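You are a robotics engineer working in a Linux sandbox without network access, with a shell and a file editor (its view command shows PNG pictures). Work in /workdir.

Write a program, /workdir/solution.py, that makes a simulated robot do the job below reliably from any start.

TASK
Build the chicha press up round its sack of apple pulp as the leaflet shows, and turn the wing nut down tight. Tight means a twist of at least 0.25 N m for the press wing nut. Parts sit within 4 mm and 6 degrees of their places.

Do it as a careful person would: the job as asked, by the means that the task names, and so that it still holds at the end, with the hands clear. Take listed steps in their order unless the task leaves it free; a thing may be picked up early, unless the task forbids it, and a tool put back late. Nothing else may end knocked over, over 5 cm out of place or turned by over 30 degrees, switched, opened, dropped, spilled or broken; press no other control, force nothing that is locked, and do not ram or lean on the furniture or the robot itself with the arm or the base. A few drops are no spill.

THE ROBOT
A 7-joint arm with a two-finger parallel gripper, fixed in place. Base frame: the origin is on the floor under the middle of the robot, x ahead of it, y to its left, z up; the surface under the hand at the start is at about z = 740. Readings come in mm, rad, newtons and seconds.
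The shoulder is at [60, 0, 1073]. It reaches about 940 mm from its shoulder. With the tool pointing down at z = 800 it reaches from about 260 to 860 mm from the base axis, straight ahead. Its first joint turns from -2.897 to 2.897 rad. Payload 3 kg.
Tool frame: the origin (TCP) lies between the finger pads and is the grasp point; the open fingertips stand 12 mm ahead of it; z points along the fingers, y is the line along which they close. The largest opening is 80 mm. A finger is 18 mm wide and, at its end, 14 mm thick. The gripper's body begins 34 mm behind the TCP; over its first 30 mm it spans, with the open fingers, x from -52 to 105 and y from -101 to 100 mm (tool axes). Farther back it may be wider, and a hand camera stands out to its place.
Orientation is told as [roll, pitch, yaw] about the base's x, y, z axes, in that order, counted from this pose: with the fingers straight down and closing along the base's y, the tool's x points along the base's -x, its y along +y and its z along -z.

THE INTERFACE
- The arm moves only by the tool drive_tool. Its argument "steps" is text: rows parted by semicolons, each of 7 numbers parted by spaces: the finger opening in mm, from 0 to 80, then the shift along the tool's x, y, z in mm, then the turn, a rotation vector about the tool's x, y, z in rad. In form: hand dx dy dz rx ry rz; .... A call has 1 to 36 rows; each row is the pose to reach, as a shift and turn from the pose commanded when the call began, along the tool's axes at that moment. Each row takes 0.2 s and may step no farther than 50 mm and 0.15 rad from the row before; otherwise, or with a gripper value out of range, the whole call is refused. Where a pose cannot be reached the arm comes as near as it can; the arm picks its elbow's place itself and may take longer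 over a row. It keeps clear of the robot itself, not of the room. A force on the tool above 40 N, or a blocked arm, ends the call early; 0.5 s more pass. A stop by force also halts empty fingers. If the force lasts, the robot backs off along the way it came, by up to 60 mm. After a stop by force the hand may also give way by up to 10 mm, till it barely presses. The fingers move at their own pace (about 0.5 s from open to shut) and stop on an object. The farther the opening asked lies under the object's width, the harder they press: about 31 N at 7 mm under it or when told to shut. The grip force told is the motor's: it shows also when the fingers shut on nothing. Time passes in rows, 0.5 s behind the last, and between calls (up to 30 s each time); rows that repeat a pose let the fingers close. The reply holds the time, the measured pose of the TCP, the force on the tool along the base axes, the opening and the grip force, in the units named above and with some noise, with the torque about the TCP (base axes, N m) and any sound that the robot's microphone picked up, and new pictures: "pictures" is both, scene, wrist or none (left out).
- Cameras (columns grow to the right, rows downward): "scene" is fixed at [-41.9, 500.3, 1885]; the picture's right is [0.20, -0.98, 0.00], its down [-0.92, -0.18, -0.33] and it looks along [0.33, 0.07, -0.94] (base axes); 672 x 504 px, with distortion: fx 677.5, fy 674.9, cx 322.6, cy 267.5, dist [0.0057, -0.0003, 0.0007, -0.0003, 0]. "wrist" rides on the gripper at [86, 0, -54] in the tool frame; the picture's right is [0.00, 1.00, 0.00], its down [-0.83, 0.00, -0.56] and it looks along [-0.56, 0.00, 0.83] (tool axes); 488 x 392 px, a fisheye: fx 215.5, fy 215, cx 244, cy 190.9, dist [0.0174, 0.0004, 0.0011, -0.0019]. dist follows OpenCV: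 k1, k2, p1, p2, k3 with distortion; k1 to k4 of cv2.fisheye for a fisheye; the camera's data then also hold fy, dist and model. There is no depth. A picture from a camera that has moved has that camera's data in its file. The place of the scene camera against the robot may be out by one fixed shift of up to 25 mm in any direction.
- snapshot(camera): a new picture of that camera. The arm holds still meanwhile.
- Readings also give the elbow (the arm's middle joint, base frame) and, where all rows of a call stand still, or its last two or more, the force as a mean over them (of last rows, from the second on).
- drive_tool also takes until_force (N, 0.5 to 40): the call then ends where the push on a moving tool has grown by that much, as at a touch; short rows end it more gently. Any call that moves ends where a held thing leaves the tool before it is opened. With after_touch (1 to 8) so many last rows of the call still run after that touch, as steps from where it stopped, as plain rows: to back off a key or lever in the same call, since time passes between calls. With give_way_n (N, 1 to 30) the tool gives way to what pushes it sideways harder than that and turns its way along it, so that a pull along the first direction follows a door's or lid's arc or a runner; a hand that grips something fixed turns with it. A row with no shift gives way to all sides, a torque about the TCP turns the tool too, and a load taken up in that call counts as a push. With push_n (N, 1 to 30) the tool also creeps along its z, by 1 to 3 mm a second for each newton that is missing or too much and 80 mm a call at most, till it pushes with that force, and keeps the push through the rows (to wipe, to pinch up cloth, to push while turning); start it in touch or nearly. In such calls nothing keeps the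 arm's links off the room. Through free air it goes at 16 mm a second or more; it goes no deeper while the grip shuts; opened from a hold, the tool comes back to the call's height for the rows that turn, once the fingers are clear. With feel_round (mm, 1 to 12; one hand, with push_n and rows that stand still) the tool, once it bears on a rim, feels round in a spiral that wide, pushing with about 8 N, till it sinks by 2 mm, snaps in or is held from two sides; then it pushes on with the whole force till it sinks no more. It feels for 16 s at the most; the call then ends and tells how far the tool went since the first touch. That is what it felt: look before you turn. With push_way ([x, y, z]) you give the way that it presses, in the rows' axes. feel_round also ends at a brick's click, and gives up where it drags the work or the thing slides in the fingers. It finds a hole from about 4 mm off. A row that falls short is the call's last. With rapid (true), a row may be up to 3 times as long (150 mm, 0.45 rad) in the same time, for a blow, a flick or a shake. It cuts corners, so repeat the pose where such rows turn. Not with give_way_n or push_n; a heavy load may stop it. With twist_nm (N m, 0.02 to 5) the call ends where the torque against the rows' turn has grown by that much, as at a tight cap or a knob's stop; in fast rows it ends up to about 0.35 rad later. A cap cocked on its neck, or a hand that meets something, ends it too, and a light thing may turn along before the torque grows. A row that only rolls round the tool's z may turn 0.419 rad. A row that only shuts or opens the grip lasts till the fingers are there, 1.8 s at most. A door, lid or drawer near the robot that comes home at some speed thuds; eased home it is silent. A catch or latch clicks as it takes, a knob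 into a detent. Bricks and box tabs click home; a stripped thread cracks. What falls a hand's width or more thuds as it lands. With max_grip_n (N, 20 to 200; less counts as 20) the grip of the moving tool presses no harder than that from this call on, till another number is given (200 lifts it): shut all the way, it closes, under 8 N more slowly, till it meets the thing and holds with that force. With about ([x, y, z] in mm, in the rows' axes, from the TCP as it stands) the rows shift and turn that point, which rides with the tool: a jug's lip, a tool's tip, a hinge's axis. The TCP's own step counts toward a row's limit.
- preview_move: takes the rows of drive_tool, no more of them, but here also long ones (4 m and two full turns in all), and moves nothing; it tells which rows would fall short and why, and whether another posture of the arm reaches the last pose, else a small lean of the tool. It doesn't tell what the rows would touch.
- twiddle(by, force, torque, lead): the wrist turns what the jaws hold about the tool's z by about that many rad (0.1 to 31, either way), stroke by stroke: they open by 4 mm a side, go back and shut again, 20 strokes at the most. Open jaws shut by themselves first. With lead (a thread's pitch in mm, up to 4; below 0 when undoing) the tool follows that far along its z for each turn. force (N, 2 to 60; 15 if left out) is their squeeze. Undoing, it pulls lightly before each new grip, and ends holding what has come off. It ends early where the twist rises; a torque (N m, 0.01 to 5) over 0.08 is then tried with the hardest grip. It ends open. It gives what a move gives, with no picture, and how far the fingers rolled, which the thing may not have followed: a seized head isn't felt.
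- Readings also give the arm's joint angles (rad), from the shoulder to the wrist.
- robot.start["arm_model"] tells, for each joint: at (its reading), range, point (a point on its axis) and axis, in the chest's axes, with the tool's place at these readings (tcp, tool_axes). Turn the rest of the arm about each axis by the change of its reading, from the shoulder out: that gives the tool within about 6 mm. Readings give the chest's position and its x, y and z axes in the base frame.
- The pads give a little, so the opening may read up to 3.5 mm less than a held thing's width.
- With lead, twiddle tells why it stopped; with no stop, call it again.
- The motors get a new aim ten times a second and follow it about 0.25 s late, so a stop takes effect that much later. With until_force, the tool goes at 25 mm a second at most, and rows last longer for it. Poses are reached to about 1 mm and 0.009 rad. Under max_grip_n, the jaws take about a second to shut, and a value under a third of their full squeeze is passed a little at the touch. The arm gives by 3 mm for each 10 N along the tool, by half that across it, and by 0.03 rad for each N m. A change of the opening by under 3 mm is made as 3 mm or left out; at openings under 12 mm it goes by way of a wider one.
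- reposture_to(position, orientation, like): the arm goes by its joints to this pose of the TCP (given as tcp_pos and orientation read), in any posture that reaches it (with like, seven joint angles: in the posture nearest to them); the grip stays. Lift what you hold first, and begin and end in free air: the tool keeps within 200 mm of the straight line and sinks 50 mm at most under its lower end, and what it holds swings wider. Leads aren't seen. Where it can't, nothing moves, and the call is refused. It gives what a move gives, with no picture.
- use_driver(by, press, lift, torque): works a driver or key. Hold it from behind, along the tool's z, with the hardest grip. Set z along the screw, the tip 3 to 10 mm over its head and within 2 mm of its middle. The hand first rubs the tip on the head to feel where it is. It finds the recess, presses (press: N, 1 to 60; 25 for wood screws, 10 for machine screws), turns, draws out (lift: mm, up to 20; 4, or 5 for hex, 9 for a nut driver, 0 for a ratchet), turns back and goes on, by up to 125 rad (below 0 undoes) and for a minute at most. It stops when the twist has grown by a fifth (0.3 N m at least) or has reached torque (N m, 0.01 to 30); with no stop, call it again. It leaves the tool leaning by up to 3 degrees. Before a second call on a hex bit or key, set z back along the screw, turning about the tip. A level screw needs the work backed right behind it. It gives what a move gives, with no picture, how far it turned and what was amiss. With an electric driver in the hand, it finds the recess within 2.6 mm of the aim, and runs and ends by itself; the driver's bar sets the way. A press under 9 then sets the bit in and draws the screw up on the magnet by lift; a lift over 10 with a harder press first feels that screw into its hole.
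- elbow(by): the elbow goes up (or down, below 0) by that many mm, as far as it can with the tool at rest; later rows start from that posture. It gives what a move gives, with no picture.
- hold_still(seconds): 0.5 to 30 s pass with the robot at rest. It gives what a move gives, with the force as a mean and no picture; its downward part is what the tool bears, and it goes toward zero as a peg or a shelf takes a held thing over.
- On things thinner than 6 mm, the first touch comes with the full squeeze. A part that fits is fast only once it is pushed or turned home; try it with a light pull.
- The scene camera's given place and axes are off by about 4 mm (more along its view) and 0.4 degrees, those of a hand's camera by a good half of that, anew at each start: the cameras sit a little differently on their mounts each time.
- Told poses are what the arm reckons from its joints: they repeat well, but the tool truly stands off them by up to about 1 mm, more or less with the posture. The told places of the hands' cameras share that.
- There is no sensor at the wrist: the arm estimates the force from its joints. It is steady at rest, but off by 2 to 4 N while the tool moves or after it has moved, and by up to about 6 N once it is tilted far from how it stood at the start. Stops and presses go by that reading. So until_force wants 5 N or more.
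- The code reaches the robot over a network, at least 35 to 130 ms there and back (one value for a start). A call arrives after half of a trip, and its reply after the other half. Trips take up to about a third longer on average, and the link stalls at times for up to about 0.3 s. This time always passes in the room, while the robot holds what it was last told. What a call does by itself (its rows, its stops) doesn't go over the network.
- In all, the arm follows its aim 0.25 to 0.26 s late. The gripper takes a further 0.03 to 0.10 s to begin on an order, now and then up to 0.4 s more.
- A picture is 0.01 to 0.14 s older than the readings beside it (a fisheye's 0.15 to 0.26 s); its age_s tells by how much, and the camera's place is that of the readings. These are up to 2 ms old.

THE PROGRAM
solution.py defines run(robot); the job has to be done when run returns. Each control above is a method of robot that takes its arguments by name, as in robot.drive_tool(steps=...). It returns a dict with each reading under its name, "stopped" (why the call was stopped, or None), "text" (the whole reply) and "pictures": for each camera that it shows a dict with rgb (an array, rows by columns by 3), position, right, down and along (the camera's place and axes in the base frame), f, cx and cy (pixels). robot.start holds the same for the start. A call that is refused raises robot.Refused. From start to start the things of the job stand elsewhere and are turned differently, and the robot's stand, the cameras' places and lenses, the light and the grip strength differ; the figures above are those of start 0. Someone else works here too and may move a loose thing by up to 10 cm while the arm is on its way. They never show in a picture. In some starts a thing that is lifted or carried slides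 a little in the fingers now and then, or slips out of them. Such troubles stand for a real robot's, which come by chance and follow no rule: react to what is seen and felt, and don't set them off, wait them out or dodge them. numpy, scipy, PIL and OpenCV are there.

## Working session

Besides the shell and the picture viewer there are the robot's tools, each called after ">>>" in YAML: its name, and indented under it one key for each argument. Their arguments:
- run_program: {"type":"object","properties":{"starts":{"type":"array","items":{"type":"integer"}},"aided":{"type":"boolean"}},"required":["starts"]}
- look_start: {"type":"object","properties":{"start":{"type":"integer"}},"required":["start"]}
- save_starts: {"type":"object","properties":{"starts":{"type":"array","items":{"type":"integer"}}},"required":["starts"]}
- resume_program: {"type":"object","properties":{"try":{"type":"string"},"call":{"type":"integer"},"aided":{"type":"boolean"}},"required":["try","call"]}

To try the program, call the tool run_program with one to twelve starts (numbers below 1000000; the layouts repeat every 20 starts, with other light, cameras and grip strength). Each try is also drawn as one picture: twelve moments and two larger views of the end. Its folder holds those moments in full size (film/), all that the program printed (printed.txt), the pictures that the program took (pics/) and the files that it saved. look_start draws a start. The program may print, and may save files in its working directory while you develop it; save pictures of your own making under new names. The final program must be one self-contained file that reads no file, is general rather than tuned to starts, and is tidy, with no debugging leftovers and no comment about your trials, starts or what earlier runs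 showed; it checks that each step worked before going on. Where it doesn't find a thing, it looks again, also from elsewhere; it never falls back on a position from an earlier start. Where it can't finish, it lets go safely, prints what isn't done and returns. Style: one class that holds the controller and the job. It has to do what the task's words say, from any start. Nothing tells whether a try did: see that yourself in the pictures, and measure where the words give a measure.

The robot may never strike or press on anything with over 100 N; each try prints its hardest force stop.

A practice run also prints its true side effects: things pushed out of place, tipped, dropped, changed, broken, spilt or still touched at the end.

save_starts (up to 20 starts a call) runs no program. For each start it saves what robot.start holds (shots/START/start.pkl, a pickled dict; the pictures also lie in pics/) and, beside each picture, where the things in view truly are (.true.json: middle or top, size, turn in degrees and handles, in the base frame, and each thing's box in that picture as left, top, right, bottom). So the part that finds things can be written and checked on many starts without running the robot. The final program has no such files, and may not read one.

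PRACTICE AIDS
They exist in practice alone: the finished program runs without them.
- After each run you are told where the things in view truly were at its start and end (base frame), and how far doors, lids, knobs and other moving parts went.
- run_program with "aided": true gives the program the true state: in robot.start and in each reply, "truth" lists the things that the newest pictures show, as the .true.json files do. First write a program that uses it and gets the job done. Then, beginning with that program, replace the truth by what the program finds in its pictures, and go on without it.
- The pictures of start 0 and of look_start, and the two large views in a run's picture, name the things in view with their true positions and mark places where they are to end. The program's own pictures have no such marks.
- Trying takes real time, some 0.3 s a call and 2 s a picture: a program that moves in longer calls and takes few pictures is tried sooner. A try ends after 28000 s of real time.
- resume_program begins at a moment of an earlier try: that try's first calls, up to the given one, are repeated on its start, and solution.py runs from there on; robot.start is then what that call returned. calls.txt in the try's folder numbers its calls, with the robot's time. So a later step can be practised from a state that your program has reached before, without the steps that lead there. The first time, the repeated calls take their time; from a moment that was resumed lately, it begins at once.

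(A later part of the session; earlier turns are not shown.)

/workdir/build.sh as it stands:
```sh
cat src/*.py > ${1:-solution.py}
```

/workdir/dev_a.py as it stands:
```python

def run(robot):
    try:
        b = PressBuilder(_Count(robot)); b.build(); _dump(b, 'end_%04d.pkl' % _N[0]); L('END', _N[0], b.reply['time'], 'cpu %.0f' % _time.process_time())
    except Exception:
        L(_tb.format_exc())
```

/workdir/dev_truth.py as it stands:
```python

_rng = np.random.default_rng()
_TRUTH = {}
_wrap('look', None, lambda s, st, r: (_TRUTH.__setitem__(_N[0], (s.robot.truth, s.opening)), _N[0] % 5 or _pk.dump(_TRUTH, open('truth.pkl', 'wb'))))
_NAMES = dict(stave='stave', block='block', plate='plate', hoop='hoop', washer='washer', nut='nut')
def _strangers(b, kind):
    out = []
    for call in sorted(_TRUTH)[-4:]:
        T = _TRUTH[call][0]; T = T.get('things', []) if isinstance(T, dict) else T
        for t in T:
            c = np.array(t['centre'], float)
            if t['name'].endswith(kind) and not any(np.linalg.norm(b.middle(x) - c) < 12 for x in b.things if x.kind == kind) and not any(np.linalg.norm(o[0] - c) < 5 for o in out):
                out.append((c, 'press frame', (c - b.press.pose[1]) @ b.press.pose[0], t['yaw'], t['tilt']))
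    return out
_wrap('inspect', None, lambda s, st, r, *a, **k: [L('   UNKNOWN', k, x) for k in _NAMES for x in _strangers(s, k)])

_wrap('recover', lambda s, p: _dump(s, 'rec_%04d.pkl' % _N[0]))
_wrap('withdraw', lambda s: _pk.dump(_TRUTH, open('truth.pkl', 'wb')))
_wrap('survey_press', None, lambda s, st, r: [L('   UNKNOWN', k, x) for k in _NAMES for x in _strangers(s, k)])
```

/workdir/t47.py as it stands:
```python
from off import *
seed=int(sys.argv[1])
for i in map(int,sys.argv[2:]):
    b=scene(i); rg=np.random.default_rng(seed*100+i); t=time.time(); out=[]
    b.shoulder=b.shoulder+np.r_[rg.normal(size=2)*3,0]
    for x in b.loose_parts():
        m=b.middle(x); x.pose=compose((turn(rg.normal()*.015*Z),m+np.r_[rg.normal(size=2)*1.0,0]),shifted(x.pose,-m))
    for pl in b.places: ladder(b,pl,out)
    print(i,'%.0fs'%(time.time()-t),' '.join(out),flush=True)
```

```bash
cd /workdir && cat src/00_head.py src/10_arm.py
```

```text
"""Builds the chicha press: staves, hoop, half plates, blocks, washer and wing nut.

Parts are found by fitting their shapes to the edges in the hand camera's pictures.
Every grasp and path is checked against those shapes before the arm takes it.
Units are mm, rad and N; a pose is a pair (rotation matrix, position).
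"""
import contextlib
import dataclasses
import functools
import itertools
from types import SimpleNamespace as Record

import cv2
import numpy as np
from scipy.spatial import cKDTree
from scipy.spatial.transform import Rotation

X, Y, Z = np.eye(3)
DOWN = np.diag([-1.0, 1.0, -1.0])       # the tool's axes at orientation zero
TABLE = 740.0
TIP = 12.3                              # fingertips ahead of the TCP
SIGHT = np.array([-0.85, 0.0, 0.53])    # from the hand camera to the pads, in the tool's axes
UPPER_ARM, FOREARM, WRIST_OFFSET, HAND_LENGTH = 326.6, 392.8, 88.0, 207.0
UPPER_ARM_KINK, FOREARM_KINK = 0.255, 0.212
NEUTRAL, WOOD, BROWN, RED = range(4)    # colour classes

# The ends of the edges that the hand camera sees on a finger, in the tool's axes from the pad's face.
FINGER_EDGES = [((6.7, 9.5, 9.3), (6.8, 0, 9)), ((6.8, 10.1, 8.3), (7.4, 10, -4.8)), ((6, 9.1, -6.4), (-7, 8.2, -7.3)),
                ((-8, 6.9, -7.7), (-8.2, 0, -7.5)), ((7.2, 15, 7.9), (7.2, 15.2, -5)),
                ((7.4, 16.3, -7), (8.6, 26.1, -23.4)), ((-8.4, 8, -9.3), (-9.9, 13.7, -18.1))]

# The press, from the table up; its x axis points along the spout.
POCKET_RADIUS, POCKET_FLOOR, POCKET_MOUTH = 63.5, 50.0, 71.0
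SACK_TOP, SPINDLE_TOP = 126.0, 230.0
STAVE_LENGTH = 115.0
HOOP_SEAT, NOTCH_FLOOR, WASHER_TOP, THREAD_START = 149.0, 149.0, 206.0, 219.5
TWIST = 0.8                             # N m on the nut: what is asked, and a margin for the reading's error

STOCK = dict(leaflet=1, rack=2, stave=10, block=2, plate=2, nut=1, hoop=1, washer=1)
PLAY = dict(hoop=2.8, plate=1.5, block=1.5)     # by this factor a part may be farther off sideways till it is centred
FAR = 5000
LOOKOUT = 310.0                         # a height above the table that clears all things
WORK_AREA = (250, 600)                  # how far the table reaches in front of the press, and beside it
AWKWARD = 14                            # the cost from which a part is better set down and taken anew
# How far a pose may be off: shifts along x, y, z, then turns about them.
FLAT = np.array([10, 10, 0, 0, 0, 0.2])
FREE = np.array([4, 4, 4, 0.08, 0.08, 0.08])
MOUNT = np.array([2, 2, 4, 0.004, 0.004, 0.004])
IN_HAND = np.array([1.5, 0.3, 1.5, 0.02, 0.04, 0.02])


class Trouble(Exception):
    """A step did not go as it should."""


class Failure(Exception):
    """The job can't be finished."""


@dataclasses.dataclass(eq=False)
class Place:
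    """Somewhere to put a part."""
    kind: str
    poses: list                         # any of these will do
    way: list                           # the way in, as (offset outward, rise)
    leeway: float                       # the height from which the part finds its seat alone
    outward: tuple = (1.0, 0.0, 0.0)
    drops: tuple = (0,)                 # heights at which the fingers may let go
    spreads: tuple = (5,)               # how far they may open there
    limit: float = AWKWARD              # the highest cost of a plan that leads here
    tilted: bool = False
    tries: int = 0


def turn(vector):
    return Rotation.from_rotvec(vector).as_matrix()


def turn_vector(matrix):
    return Rotation.from_matrix(matrix).as_rotvec()


def unit(v):
    return v / (np.linalg.norm(v, axis=-1, keepdims=True) + 1e-9)


def heading(v):
    return np.arctan2(v[1], v[0])


def wrap(angle, low=-np.pi):
    return (angle - low) % (2 * np.pi) + low


def compose(a, b):
    return a[0] @ b[0], a[0] @ b[1] + a[1]


def inverse(a):
    return a[0].T, -a[0].T @ a[1]


def shifted(pose, by):
    return pose[0], pose[1] + by


def solve(rows, offsets, weights, reach, prior, moved):
    """The step that best meets weighted equations, outliers aside, and draws back what has been moved before."""
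    step = np.zeros(len(prior))
    for _ in range(4):
        weighted = rows.T * (weights / (1 + ((offsets - rows @ step) * 3 / reach) ** 2))
        step = np.linalg.solve(weighted @ rows + np.diag(prior), weighted @ offsets - prior * moved)
    return step


def camera_pose(picture):
    left, _, right = np.linalg.svd(np.array([picture['right'], picture['down'], picture['along']], float).T)
    return left @ right, np.array(picture['position'], float)


def solid(low, high, radius=np.inf, bore=0.0, axes=np.eye(3), at=(0, 0, 0)):
    """A box, cut down to a cylinder or tube about its own z axis where radii are given."""
    return Record(low=np.array(low, float), high=np.array(high, float), radius=radius, bore=bore,
                  axes=axes, at=np.array(at, float))


def tube(radius, bottom, top, bore=0.0, **placing):
    return solid((-radius - 1, -radius - 1, bottom), (radius + 1, radius + 1, top), radius, bore, **placing)


def gap_to(s, points):
    """Distance of points from a solid, negative inside it."""
    p = (points - s.at) @ s.axes
    d = np.maximum(s.low - p, p - s.high)
    if np.isfinite(s.radius):
        r = np.hypot(p[..., 0], p[..., 1])
        ring = np.maximum(r - s.radius, s.bore - r if s.bore else -np.inf)
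        d = np.stack([np.maximum(ring, d[..., :2].max(-1)), d[..., 2]], -1)
    return np.linalg.norm(np.maximum(d, 0), axis=-1) + np.minimum(d.max(-1), 0)


def ray_to(s, origin, rays):
    """How far rays go till they meet a solid; infinite where they miss it."""
    o, d = (origin - s.at) @ s.axes, rays @ s.axes + 1e-9
    a, b = (s.low - o) / d, (s.high - o) / d
    enter, leave = np.minimum(a, b).max(-1), np.maximum(a, b).min(-1)
    if np.isfinite(s.radius):
        flat = (d[..., :2] ** 2).sum(-1)
        nearest = -(d[..., :2] @ o[:2]) / flat
        miss = o[:2] @ o[:2] - nearest ** 2 * flat
        half = np.sqrt(np.maximum(s.radius ** 2 - miss, 0) / flat)
        enter, leave = np.maximum(enter, nearest - half), np.minimum(leave, nearest + half)
        half = np.sqrt(np.maximum(s.bore ** 2 - miss, 0) / flat)
        enter = np.where(abs(enter - nearest) < half, nearest + half, enter)
    return np.where((enter < leave) & (enter > 0), enter, np.inf)


def between(a, b, step):
    """The middles of equal pieces of a line, each about a step long."""
    a, b = np.asarray(a, float), np.asarray(b, float)
    n = max(1, int(round(np.linalg.norm(b - a) / step)))
    return a + np.multiply.outer((np.arange(n) + 0.5) / n, b - a)


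def line(a, b, face, other, step, smooth=0.0):
    """Edge samples, each as point, tangent, the normals of both faces, and a flag for rounds."""
    tangent = unit(np.subtract(b, a, dtype=float))
    return [np.r_[p, tangent, face, other, smooth] for p in between(a, b, step)]


def turned_rows(rows, axes):
    """Samples whose leading columns are vectors, with those vectors turned."""
    width = rows.shape[1] // 3 * 3
    return np.hstack([(rows[:, :width].reshape(-1, 3) @ axes.T).reshape(-1, width), rows[:, width:]])


def outline(s, step):
    """Edge samples and surface samples (point, normal) of one solid, in its part's frame."""
    edges, skin, ends = [], [], ((s.low, -1), (s.high, 1))
    for i, j, k in ((0, 1, 2), (1, 2, 0), (2, 0, 1)):
        u, v, w = np.eye(3)[[i, j, k]]
        for (first, a), (second, b) in itertools.product(ends, ends):
            corner = first[j] * v + second[k] * w
            edges += line(corner + s.low[i] * u, corner + s.high[i] * u, a * v, b * w, step)
        for (end, a), p, q in itertools.product(ends, between(s.low[j] * v, s.high[j] * v, 7),
                                                between(s.low[k] * w, s.high[k] * w, 7)):
            skin.append(np.r_[end[i] * u + p + q, a * u])
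    for radius, side in ((s.radius, 1), (s.bore, -1)):
        if not 0 < radius < np.inf:
            continue
        count = max(12, int(2 * np.pi * radius / step))
        left, right = turn(np.pi / count * Z), turn(-np.pi / count * Z)
        for out in turn(np.outer(np.arange(count) * 2 * np.pi / count, Z)) @ X:
            for end, a in ends:
                edges.append(np.r_[radius * out + end[2] * Z, np.cross(Z, out), side * out, a * Z, 0])
            foot, top = radius * out + s.low[2] * Z, radius * out + s.high[2] * Z
            skin += [np.r_[p, side * out] for p in between(foot, top, 7)]
            if side > 0 and s.high[2] - s.low[2] > radius:
                edges += line(foot, top, left @ out, right @ out, step, 1.0)
    edges, skin = turned_rows(np.array(edges), s.axes), turned_rows(np.array(skin), s.axes)
    edges[:, :3] += s.at
    skin[:, :3] += s.at
    return edges[abs(gap_to(s, edges[:, :3])) < 0.05], skin[abs(gap_to(s, skin[:, :3])) < 0.05]


def shape(solids, colour, step, period=np.pi, rests=(np.eye(3),), lines=(), unseen=(), mirror=None):
    """A kind of thing: its solids, its visible edges and surface, and the ways it lies on a table.

    Turned over about the height of its mirror, a thing looks much the same.
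    """
    def outside(points):
        return np.min([gap_to(s, points) for s in solids], 0) > 0.1
    edges, skin = (np.vstack(rows) for rows in zip(*(outline(s, step) for s in solids)))
    points, tangents = edges[:, :3], edges[:, 3:6]
    first, second = edges[:, 6:9], edges[:, 9:12]
    edges = edges[outside(points + 0.5 * first - 0.2 * second) & outside(points + 0.5 * second - 0.2 * first)
                  | (edges[:, 12] > 0) & outside(points + 0.3 * (first + second))]
    skin = skin[outside(skin[:, :3] + 0.5 * skin[:, 3:])]
    cloud = np.vstack([edges[edges[:, 12] == 0, :3], skin[:, :3]] + [outline(s, 8)[1][:, :3] for s in unseen])
    edges = np.vstack([edges, *lines])
    shuffle = np.random.default_rng(0).permutation
    extent = np.ptp(cloud, axis=0)
    return Record(solids=list(solids), bulk=[*solids, *unseen], edges=shuffle(edges), skin=shuffle(skin), cloud=cloud,
                  middle=cloud.min(0) + extent / 2, span=extent.max() / 2, long_axis=extent.argmax(), mirror=mirror,
                  colour=colour, period=period or 1e-3, rests=rests, size=np.linalg.norm(cloud, axis=1).max())


def press_shape():
    rim = POCKET_MOUTH
    pocket = (line((76.4, -22, rim), (76.4, 22, rim), X, Z, 9) + line((71.2, -16, rim), (71.2, 16, rim), -X, Z, 8)
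              + line((76.4, -22, POCKET_FLOOR), (76.4, 22, POCKET_FLOOR), X, X, 11)
              + line((60, 17.8, rim), (70, 17.8, rim), -Y, Z, 5) + line((60, -17.8, rim), (70, -17.8, rim), Y, Z, 5))
    lines = [turned_rows(np.array(pocket), turn(k * np.pi / 5 * Z)) for k in range(10)]
    feet = [solid((90, -15, 0), (124, 15, 6), axes=turn(a * Z)) for a in np.radians([60, 180, 300])]
    solids = [tube(105.5, 44.5, 66, bore=101.4), tube(101.5, 44.5, POCKET_FLOOR), tube(51.2, 70, SACK_TOP + 0.7),
              tube(7.6, SACK_TOP, SPINDLE_TOP), solid((104, -12, 44), (135, 12, 52)), *feet]
    unseen = [tube(54.5, 70, SACK_TOP - 6), tube(78, POCKET_FLOOR, rim - 1, bore=73), tube(98, 0, 44)]
    return shape(solids, RED, 9, 2 * np.pi, lines=lines, unseen=unseen)


def shapes():
    """All kinds of things. An origin lies in the part's foot, or in its middle where it has no top side."""
    along_x, on_x, on_y = turn(np.pi / 2 * Y), turn(np.pi / 2 * X), turn(np.pi / 2 * Y)
    wings = dict(axes=along_x, at=(0, 0, 17))
    plate = [solid((-56, 0.5, 0), (-8.8, 56, 12), 55.5), solid((8.8, 0.5, 0), (56, 56, 12), 55.5),
             solid((-8.8, 9, 0), (8.8, 56, 12), 55.5), solid((-40, 22, 12), (40, 36.4, 23)),
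             solid((-9, 22, 23), (9, 36.4, 31)), solid((-40, 22, 23), (-33, 36.4, 31)), solid((33, 22, 23), (40, 36.4, 31))]
    rack = [solid((-130, -29, 0), (130, 29, 8))] + [
        solid((max(x - 20.5, -130), -29, 8), (min(x + 20.5, 130), 29, 24)) for x in range(-135, 136, 54)]
    return dict(
        press=press_shape(),
        leaflet=shape([solid((-1, -210, 0), (0, 210, 297), axes=turn(-np.pi / 6 * Y), at=(0, 0, 6))], None, 14, 2 * np.pi,
                      unseen=[solid((-150, -210, 0), (-5, 210, 4))]),
        rack=shape(rack, WOOD, 14),
        stave=shape([solid((-16, -5.5, -57.5), (16, 5.5, 57.5))], WOOD, 6, rests=(np.eye(3), on_x, on_y)),
        block=shape([solid((-11, -42, -22.5), (11, 42, 22.5))], BROWN, 6, rests=(np.eye(3), on_y, on_x)),
        plate=shape(plate, WOOD, 5, 2 * np.pi, mirror=6),
        hoop=shape([tube(77.5, 16, 19, bore=59.5), tube(77.5, 0, 16, bore=73)], NEUTRAL, 7, None, mirror=9.5),
        washer=shape([tube(28, -6, 6, bore=9.5)], NEUTRAL, 4, None),
        nut=shape([tube(18, 0, 28, bore=8.3), tube(6.5, -48, -17, **wings), tube(6.5, 17, 48, **wings),
                   tube(8.5, -61, -48, **wings), tube(8.5, 48, 61, **wings)], RED, 4, mirror=15))


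def pinches(centre, closing, up, width, half, leans, anchors, backs, flips=(1,), cost=0.0):
    """Grasps across two parallel faces, as tool poses in the part's frame, with the cost of a small hold."""
    across, found = np.cross(closing, up), []
    pad = np.array(list(itertools.product(np.linspace(-8, 8, 17), (0,), np.linspace(-5, 11, 17))))
    for lean, (sideways, high), back, flip in itertools.product(np.radians(leans), anchors, backs, flips):
        along = -np.cos(lean) * up - np.sin(lean) * across
        axes = np.array([np.cross(flip * closing, along), flip * closing, along]).T
        point = sideways * across + high * up - back * along
        touched = pad @ axes.T + point
        area = ((abs(touched @ across) <= half[0]) & (abs(touched @ up) <= half[1])).sum()
        if area >= 48:
            found.append(Record(pose=(axes, point + centre), width=width, cost=cost + max(0, (150 - area) / 45) ** 2))
    return found


def both_ways(*degrees):
    return (0, *degrees, *(-d for d in degrees))


def grasps():
    """For each kind of part, its grasps and the turns that leave it looking the same.

    Awkward grasps serve only to free a part or to turn it over. A stave should not be held end on to the camera.
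    """
    box = np.array([np.eye(3), *turn(np.pi * np.eye(3))])
    round_ = turn(np.outer(np.arange(24) * np.pi / 12, Z))
    wide, slight, steep = both_ways(15, 30, 45, 60, 75, 90), both_ways(10, 20, 30, 45), both_ways(20, 35, 48, 60)
    centred, awkward = [(0, 0)], functools.partial(pinches, flips=(1, -1), cost=AWKWARD)
    along_stave = [(0, 51.5), (0, 38), (0, 20)]
    stave = (pinches(0, X, Z, 32, (5.5, 57.5), (*wide, 8, -8, 22, -22), along_stave, (0, 7, 9.5, 12, 14.5, 16))
             + pinches(0, Y, Z, 11, (16, 57.5), wide, along_stave, (0, 8, 16), cost=2))
    block = (pinches(0, X, Z, 22, (42, 22.5), wide, [(y, 14) for y in both_ways(15, 30, 36)], (0, 5, 11))
             + pinches(0, Z, X, 45, (42, 11), wide, [(y, 0) for y in both_ways(20, 34)], (5, 12)))
    plate = (pinches(29 * Y + 27 * Z, X, Z, 18, (7, 4), (*slight, 4, -4), centred, (8.3, 8.9, 10, 11.2, 12.2), (1, -1))
             + pinches(29.2 * Y + 18 * Z, Y, Z, 14, (40, 5), slight, [(x, 0) for x in both_ways(25)], (8, 11), (1, -1))
< truncated lines 299-305 >
...       + awkward(75 * X + 8 * Z, X, -Z, 5, (9, 8), steep, centred, (6, 10))
            + awkward(70 * X + 9.5 * Z, Z, X, 19, (12, 7.5), steep, centred, (0, 7)))
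    washer = (pinches(0, X, Z, 56, (9, 6), both_ways(10, 20), centred, (8.2, 9.5, 11))
              + pinches(0, X, Z, 56, (9, 6), both_ways(30, 45, 55)[1:], [(0, 2), (0, 3.5), (0, 5)], (9,), cost=2)
              + pinches(0, X, Z, 56, (9, 6), (70, 90), centred, (4, 10), cost=AWKWARD)
              + pinches(19 * X, Z, X, 12, (12, 9), (0,), centred, (0, 8), cost=AWKWARD))
    nut = pinches(14 * Z, Y, Z, 36, (9, 14), (0,), centred, (2, 7))
    for skew, up in itertools.product(turn(np.outer(np.radians(both_ways(20, 35)), Z)), (Z, -Z)):
        nut += pinches(14 * Z, skew @ Y, up, 36, (9, 14), slight, centred, (6, 14), cost=AWKWARD)
    for roll in turn(np.outer(np.arange(12) * np.pi / 6, X)):
        nut += awkward(36 * X + 17 * Z, roll @ Y, roll @ Z, 13, (11, 6), steep, centred, (5,))
    for grasp in stave:
        grasp.cost += 5 * (abs(grasp.pose[0][2] @ SIGHT) > 0.98)
    return dict(stave=(stave, box), block=(block, box), plate=(plate, box[:1]), hoop=(hoop, round_),
                washer=(washer, np.concatenate([round_, round_ @ box[1]])), nut=(nut, box[::3]))


def corners(solids):
    return np.array([corner for s in solids for corner in itertools.product(*zip(s.low, s.high))])


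@functools.lru_cache
def hand_solids(opening):
    """The gripper with its camera and flange, in the tool's frame; the fingers come first."""
    solids = []
    for top, end, width, thickness in ((-4, TIP, 9, 14.5), (-18, -4, 10, 21), (-34, -18, 10.5, 27)):
        solids += [solid((-width, opening / 2, top), (width, opening / 2 + thickness, end)),
                   solid((-width, -opening / 2 - thickness, top), (width, -opening / 2, end))]
    return solids + [solid((-18, -101, -72), (18, 101, -34)), solid((-24, -104, -105), (24, 104, -72)),
                     solid((-52, -16, -100), (-18, 16, -45)), solid((18, -5, -125), (45, 5, -85)),
                     solid((45, -5, -110), (70, 5, -72)), solid((68, -12, -92), (112, 12, -49)),
                     tube(47, -265, -100), solid((0, -90, -160), (60, 0, -103))]


class PressBuilder:
    """The arm's controller, its eyes, and the job."""


    def __init__(self, robot):
        self.robot = robot
        self.shapes, self.grasps = shapes(), grasps()
        self.things, self.seen_on_table, self.places = [], [], []
        self.mishaps = []               # tool poses at which something went wrong
        self.nooks = []                 # spots from which a part had to be pushed
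        self.held = self.press = None
        self.mount, self.white = np.zeros(6), np.zeros(2)
        self.random = np.random.default_rng(0)
        self.note(robot.start)
        self.asked = min(self.opening, 80.0)
        self.lens = compose(inverse(self.tool), camera_pose(robot.start['pictures']['wrist']))
        self.shoulder = np.add(robot.start['chest position'], robot.start['arm_model']['point'][0])
        self.roll_range = robot.start['arm_model']['range'][6]

    # ------------------------------------------------------------------ moving

    def note(self, reply):
        """Takes in a reply's readings and tells whether the call was stopped."""
        self.set_tool((Rotation.from_euler('xyz', reply['orientation']).as_matrix() @ DOWN, np.array(reply['tcp_pos'], float)))
        self.opening, self.joints, self.reply = reply['grip_width'], np.array(reply['joint angles']), reply
        return bool(reply['stopped'])

    def set_tool(self, pose):
        self.tool = pose
        if self.held:
            self.held.part.pose = compose(pose, self.held.pose)

    def send(self, rows, **limits):
        steps = ';'.join(' '.join(f'{v:.4f}' for v in (self.asked, *row)) for row in rows)
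        return self.note(self.robot.drive_tool(steps=steps, **limits))

    def drive(self, poses, pace=45.0, **limits):
        """Takes the tool through poses at a pace in mm per row; tells whether it was stopped."""
        path, last = [], self.tool
        for pose in poses:
            shift, spin = pose[1] - last[1], turn_vector(pose[0] @ last[0].T)
            count = max(1, int(np.ceil(max(np.linalg.norm(shift) / pace, np.linalg.norm(spin) / 0.125))))
            path += [(turn(spin * k / count) @ last[0], last[1] + shift * k / count) for k in range(1, count + 1)]
            last = pose
        while path:
            local = [compose(inverse(self.tool), pose) for pose in path[:36]]
            rows = list(itertools.takewhile(lambda row: np.linalg.norm(row[3:]) < 1.8,
                                            (np.r_[shift, turn_vector(axes)] for axes, shift in local)))
            if np.linalg.norm(rows[0][:3]) > 50 or np.linalg.norm(rows[0][3:]) > 0.15:
                raise Trouble('the arm does not follow its path')
            if self.send(rows, **limits):
                return True
            path = path[len(rows):]
        return False

    def settle(self, pose, tolerance=0.6):
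        """Corrects the tool's pose till the foot of the held part, or the TCP, is where it should be."""
        point = np.zeros(3)
        if self.held:
            cloud = self.held.part.shape.cloud @ self.held.pose[0].T + self.held.pose[1]
            heights = cloud @ pose[0][2]
            point = cloud[heights < heights.min() + 3].mean(0)
        for _ in range(2):
            error = (self.tool[0] - pose[0]) @ point + self.tool[1] - pose[1]
            if np.linalg.norm(error * (1, 1, 0.5)) < tolerance:
                break
            self.drive([pose, pose], 10)

    def set_opening(self, width):
        self.asked = float(np.clip(width, 0, 80))
        self.send([np.zeros(6)] * 2)

    def look(self):
        """A new view from the hand camera."""
        picture = self.robot.snapshot(camera='wrist')['pictures']['wrist']
        self.set_tool(compose(camera_pose(picture), inverse(self.lens)))
        return self.make_view(picture, self.tool)

    def posture(self, axes, points):
        """How the arm stands, with its elbow well up, for one tool pose or many, and how much that strains it."""
        def dot(a, b):
            return (a * b).sum(-1)

        def mix(a, b, angle):
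            return np.cos(angle)[..., None] * a + np.sin(angle)[..., None] * b

        along = axes[..., None, :, 2]
        foot = points[..., None, :] - HAND_LENGTH * along - self.shoulder
        level = unit(np.cross(Z, foot))
        ahead = unit(np.cross(along, level))
        link = mix(ahead, np.cross(along, ahead), np.linspace(-1.5, 1.5, 21))
        side, wrist = np.cross(link, along), foot - WRIST_OFFSET * link
        reach, straight, level = np.linalg.norm(wrist, axis=-1), unit(wrist), unit(np.cross(Z, wrist))
        up = np.cross(straight, level)
        dip = np.arccos(np.clip((reach ** 2 + FOREARM ** 2 - UPPER_ARM ** 2) / (2 * reach * FOREARM), -1, 1))
        sine = dot(straight, side) / np.tan(dip + FOREARM_KINK) / np.hypot(dot(up, side), dot(level, side))
        swivel = np.arcsin(np.clip(sine, -1, 1)) - np.arctan2(dot(up, side), dot(level, side))
        up = mix(up, level, swivel)
        fore, hinge = mix(straight, -up, dip + FOREARM_KINK), np.cross(up, straight)
        bend = np.arctan2(dot(fore, link), dot(fore, along))
        twist = np.arctan2(dot(np.cross(hinge, side), fore), dot(hinge, side))
        middle = np.mean(self.roll_range)
        roll = wrap(np.arctan2(dot(axes[..., None, :, 0], side), -dot(axes[..., None, :, 0], link)), middle - np.pi)
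        excess = np.maximum([(reach - 685) / 10, (240 - reach) / 10, (-0.3 - bend) / 0.1, (abs(twist) - 1.0) / 0.3,
                             (abs(swivel) - 0.15) / 0.3, (abs(sine) > 1) * 9.0], 0)
        strain = np.where(excess.max(0) > 2.2, np.inf, (excess ** 2).sum(0))
        elbow = wrist - FOREARM * mix(straight, -up, dip)
        lift = np.arctan2(dot(elbow, np.cross(level, Z)), elbow[..., 2]) - UPPER_ARM_KINK
        joints = [np.arctan2(wrist[..., 1], wrist[..., 0]), lift, 0 * lift, np.arccos(fore[..., 2]) - lift, twist, bend, roll]
        strain_at_roll = np.maximum((abs(roll - middle) - np.ptp(self.roll_range) / 2 + 0.3) / 0.25, 0) ** 2
        table = np.concatenate([np.stack([strain + strain_at_roll, reach, *joints], -1), wrist + self.shoulder, side, fore], -1)
        best = ((excess[2:] ** 2).sum(0) + swivel ** 2 + 0.05 * twist ** 2).argmin(-1)
        table = np.take_along_axis(table, best[..., None, None], -2)[..., 0, :]
        wrist, side, fore = np.split(table[..., 9:], 3, -1)
        balls = np.stack([wrist, wrist + 75 * side, wrist + 65 * side - 90 * fore, wrist - 130 * fore, wrist - 230 * fore], -2)
        return Record(strain=table[..., 0], reach=table[..., 1], joints=table[..., 2:9], balls=balls)

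    def to_polar(self, pose, roll=None):
        """A tool pose as azimuth, radius and height round the shoulder, lean (two numbers) and spin."""
        offset = pose[1] - self.shoulder
        axes = turn(-heading(offset) * Z) @ pose[0]
        lean = unit(np.cross(-Z, axes[:, 2])) * np.arccos(np.clip(-axes[2, 2], -1, 1))
        roll = self.posture(*pose).joints[6] if roll is None else roll
        spin = wrap(heading(-turn(-lean) @ axes[:, 0]), -roll - np.pi)
        return np.array([heading(offset), np.hypot(*offset[:2]), pose[1][2], lean[0], lean[1], spin])

    def from_polar(self, polar):
        azimuth, radius, height, forward, sideways, spin = polar
        facing = turn(azimuth * Z)
        return (facing @ turn([forward, sideways, 0]) @ turn(spin * Z) @ DOWN,
                self.shoulder * [1, 1, 0] + facing @ (radius, 0, height))

    def cloud(self, without=()):
        """Points on all the things that stand about."""
        skipped = [*without, self.held and self.held.part]
        return np.vstack([np.full((1, 3), 1e4)] + [t.shape.cloud @ t.pose[0].T + t.pose[1] for t in self.things
                                                   if not any(t is other for other in skipped)])

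    def room(self, pose, opening, cloud):
        """The gaps that the fingers, and the rest of the hand and arm, keep from a cloud and from the table."""
        local = (cloud - pose[1]) @ pose[0]
        balls = self.posture(*pose).balls
        tall = cloud[cloud[:, 2] > balls[:, 2].min() - 90]
        arm = np.linalg.norm(tall[:, None] - balls, axis=2).min(initial=balls[:, 2].min() - TABLE) - 68
        solids, gaps = hand_solids(round(opening)), []
        for group in (solids[:6], solids[6:]):
            low, high = np.min([s.low for s in group], 0), np.max([s.high for s in group], 0)
            near = local[((local > low - 25) & (local < high + 25)).all(1)]
            lowest = min(np.minimum(pose[0][2] * s.low, pose[0][2] * s.high).sum() for s in group)
            gaps.append(min([gap_to(s, near).min(initial=25) for s in group] + [pose[1][2] + lowest - TABLE + 2.5]))
        return gaps[0], min(gaps[1], arm)

    def free_gap(self, pose, cloud):
        """The gap that the hand and what it holds keep from everything else."""
        gap = min(self.room(pose, self.opening, cloud))
        if self.held:
            form, (axes, origin) = self.held.part.shape, compose(pose, self.held.pose)
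            gap = min(gap, (form.cloud @ axes[2]).min() + origin[2] - TABLE, self.clearance(form, (axes, origin), cloud))
        return gap

    @staticmethod
    def clearance(form, pose, cloud):
        """The gap between a cloud and a shape in some pose, negative where they overlap."""
        near = (cloud[np.linalg.norm(cloud - pose[1], axis=1) < form.size + 25] - pose[1]) @ pose[0]
        return min(gap_to(s, near).min(initial=25) for s in form.bulk)

    def within_reach(self, polar, least=222, most=708):
        """A polar pose as a plain one, moved in or out till the wrist is so far from the shoulder."""
        for _ in range(3):
            reach = self.posture(*self.from_polar(polar)).reach
            if least <= reach <= most:
                break
            polar = polar + np.eye(6)[1] * (np.clip(reach, least, most) - reach)
        return self.from_polar(polar)

    @staticmethod
    def sweep(first, last):
        """Polar poses in even steps from one to another."""
        change = last - first
        length = np.linalg.norm(change[:3] * [max(first[1], last[1]), 1, 1])
        count = np.ceil(max(length / 40, (abs(change[0] + change[5]) + np.linalg.norm(change[3:5])) / 0.115, 1))
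        return np.linspace(first, last, int(count) + 1)

    def skirt(self, path):
        """Bends a polar path round the press, as far as its ends keep off it."""
        centre = self.to_polar(self.press.pose, 0)[:2]
        scale = np.array([centre[1], 1])
        for _ in range(4):
            offsets = (path[:, :2] - centre) * scale
            distances = np.linalg.norm(offsets, axis=1, keepdims=True)
            path[:, :2] = centre + unit(offsets) * np.maximum(distances, min(125, distances[[0, -1]].min())) / scale
            path = np.vstack([self.sweep(a, b)[:-1] for a, b in zip(path, path[1:])] + [path[-1]])
        return path

    def route(self, goal):
        """A path to a pose that goes up, across and down with room to spare. A held part is turned first and kept low."""
        first, last = self.to_polar(self.tool, self.joints[6]), self.to_polar(goal)
        cloud, ends = self.cloud(), np.array([first, last])
        ends[:, 2] = ends[:, 2].min() if self.held else ends[:, 2].max()
        across = self.sweep(*ends)
        if self.held:
            early = 1 - len(self.sweep(*(ends * [1, 1, 1, 1, 1, 0]))) / len(across)
            turned = np.r_[ends[0, :5], ends[0, 5] + max(early, 0) * (ends[1, 5] - ends[0, 5])]
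            across = np.vstack([self.sweep(ends[0], turned)[:-1], self.skirt(self.sweep(turned, ends[1]))])
        spare = 20 if len(across) > 3 else min(20, self.free_gap(self.tool, cloud) - 1, self.free_gap(goal, cloud) - 1)
        for polar in across[1:-1]:
            while polar[2] < TABLE + 450 and self.free_gap(self.within_reach(polar), cloud) <= spare:
                polar[2] += 25
        across[[0, -1], 2] = first[2], last[2]
        steps = np.arange(len(across))
        slope = 45 * bool(self.held) * np.maximum(abs(steps - steps[:, None]) - 1, 0)
        across[:, 2] = (across[:, 2] - slope).max(1)
        path = [*self.sweep(first, across[0])[1:], *across[1:], *self.sweep(across[-1], last)[:-1]]
        return [self.within_reach(polar) for polar in path] + [goal, goal]

    def travel(self, goal, opening=None):
        """Goes through free air to a pose."""
        self.asked = self.asked if opening is None else opening
        stopped = self.drive(self.route(goal))
        if stopped or np.linalg.norm(self.tool[1] - goal[1]) > 8 or np.linalg.norm(turn_vector(self.tool[0] @ goal[0].T)) > 0.08:
            raise Trouble(f'the arm did not get to its goal ({self.reply["stopped"]})')
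```

```bash
cd /workdir && export OMP_NUM_THREADS=1 OPENBLAS_NUM_THREADS=1 && bash build.sh && cat dev_log.py dev_truth.py dev_a.py >> solution.py && python -c "import ast;ast.parse(open('solution.py').read())" && (nohup python t47.py 5 0 1 2 3 4 5 6 7 8 9 10 11 12 13 14 15 16 17 18 19 > o1.txt 2>&1 &) ; sleep 20; cat o1.txt
```

```text
(no output)
```

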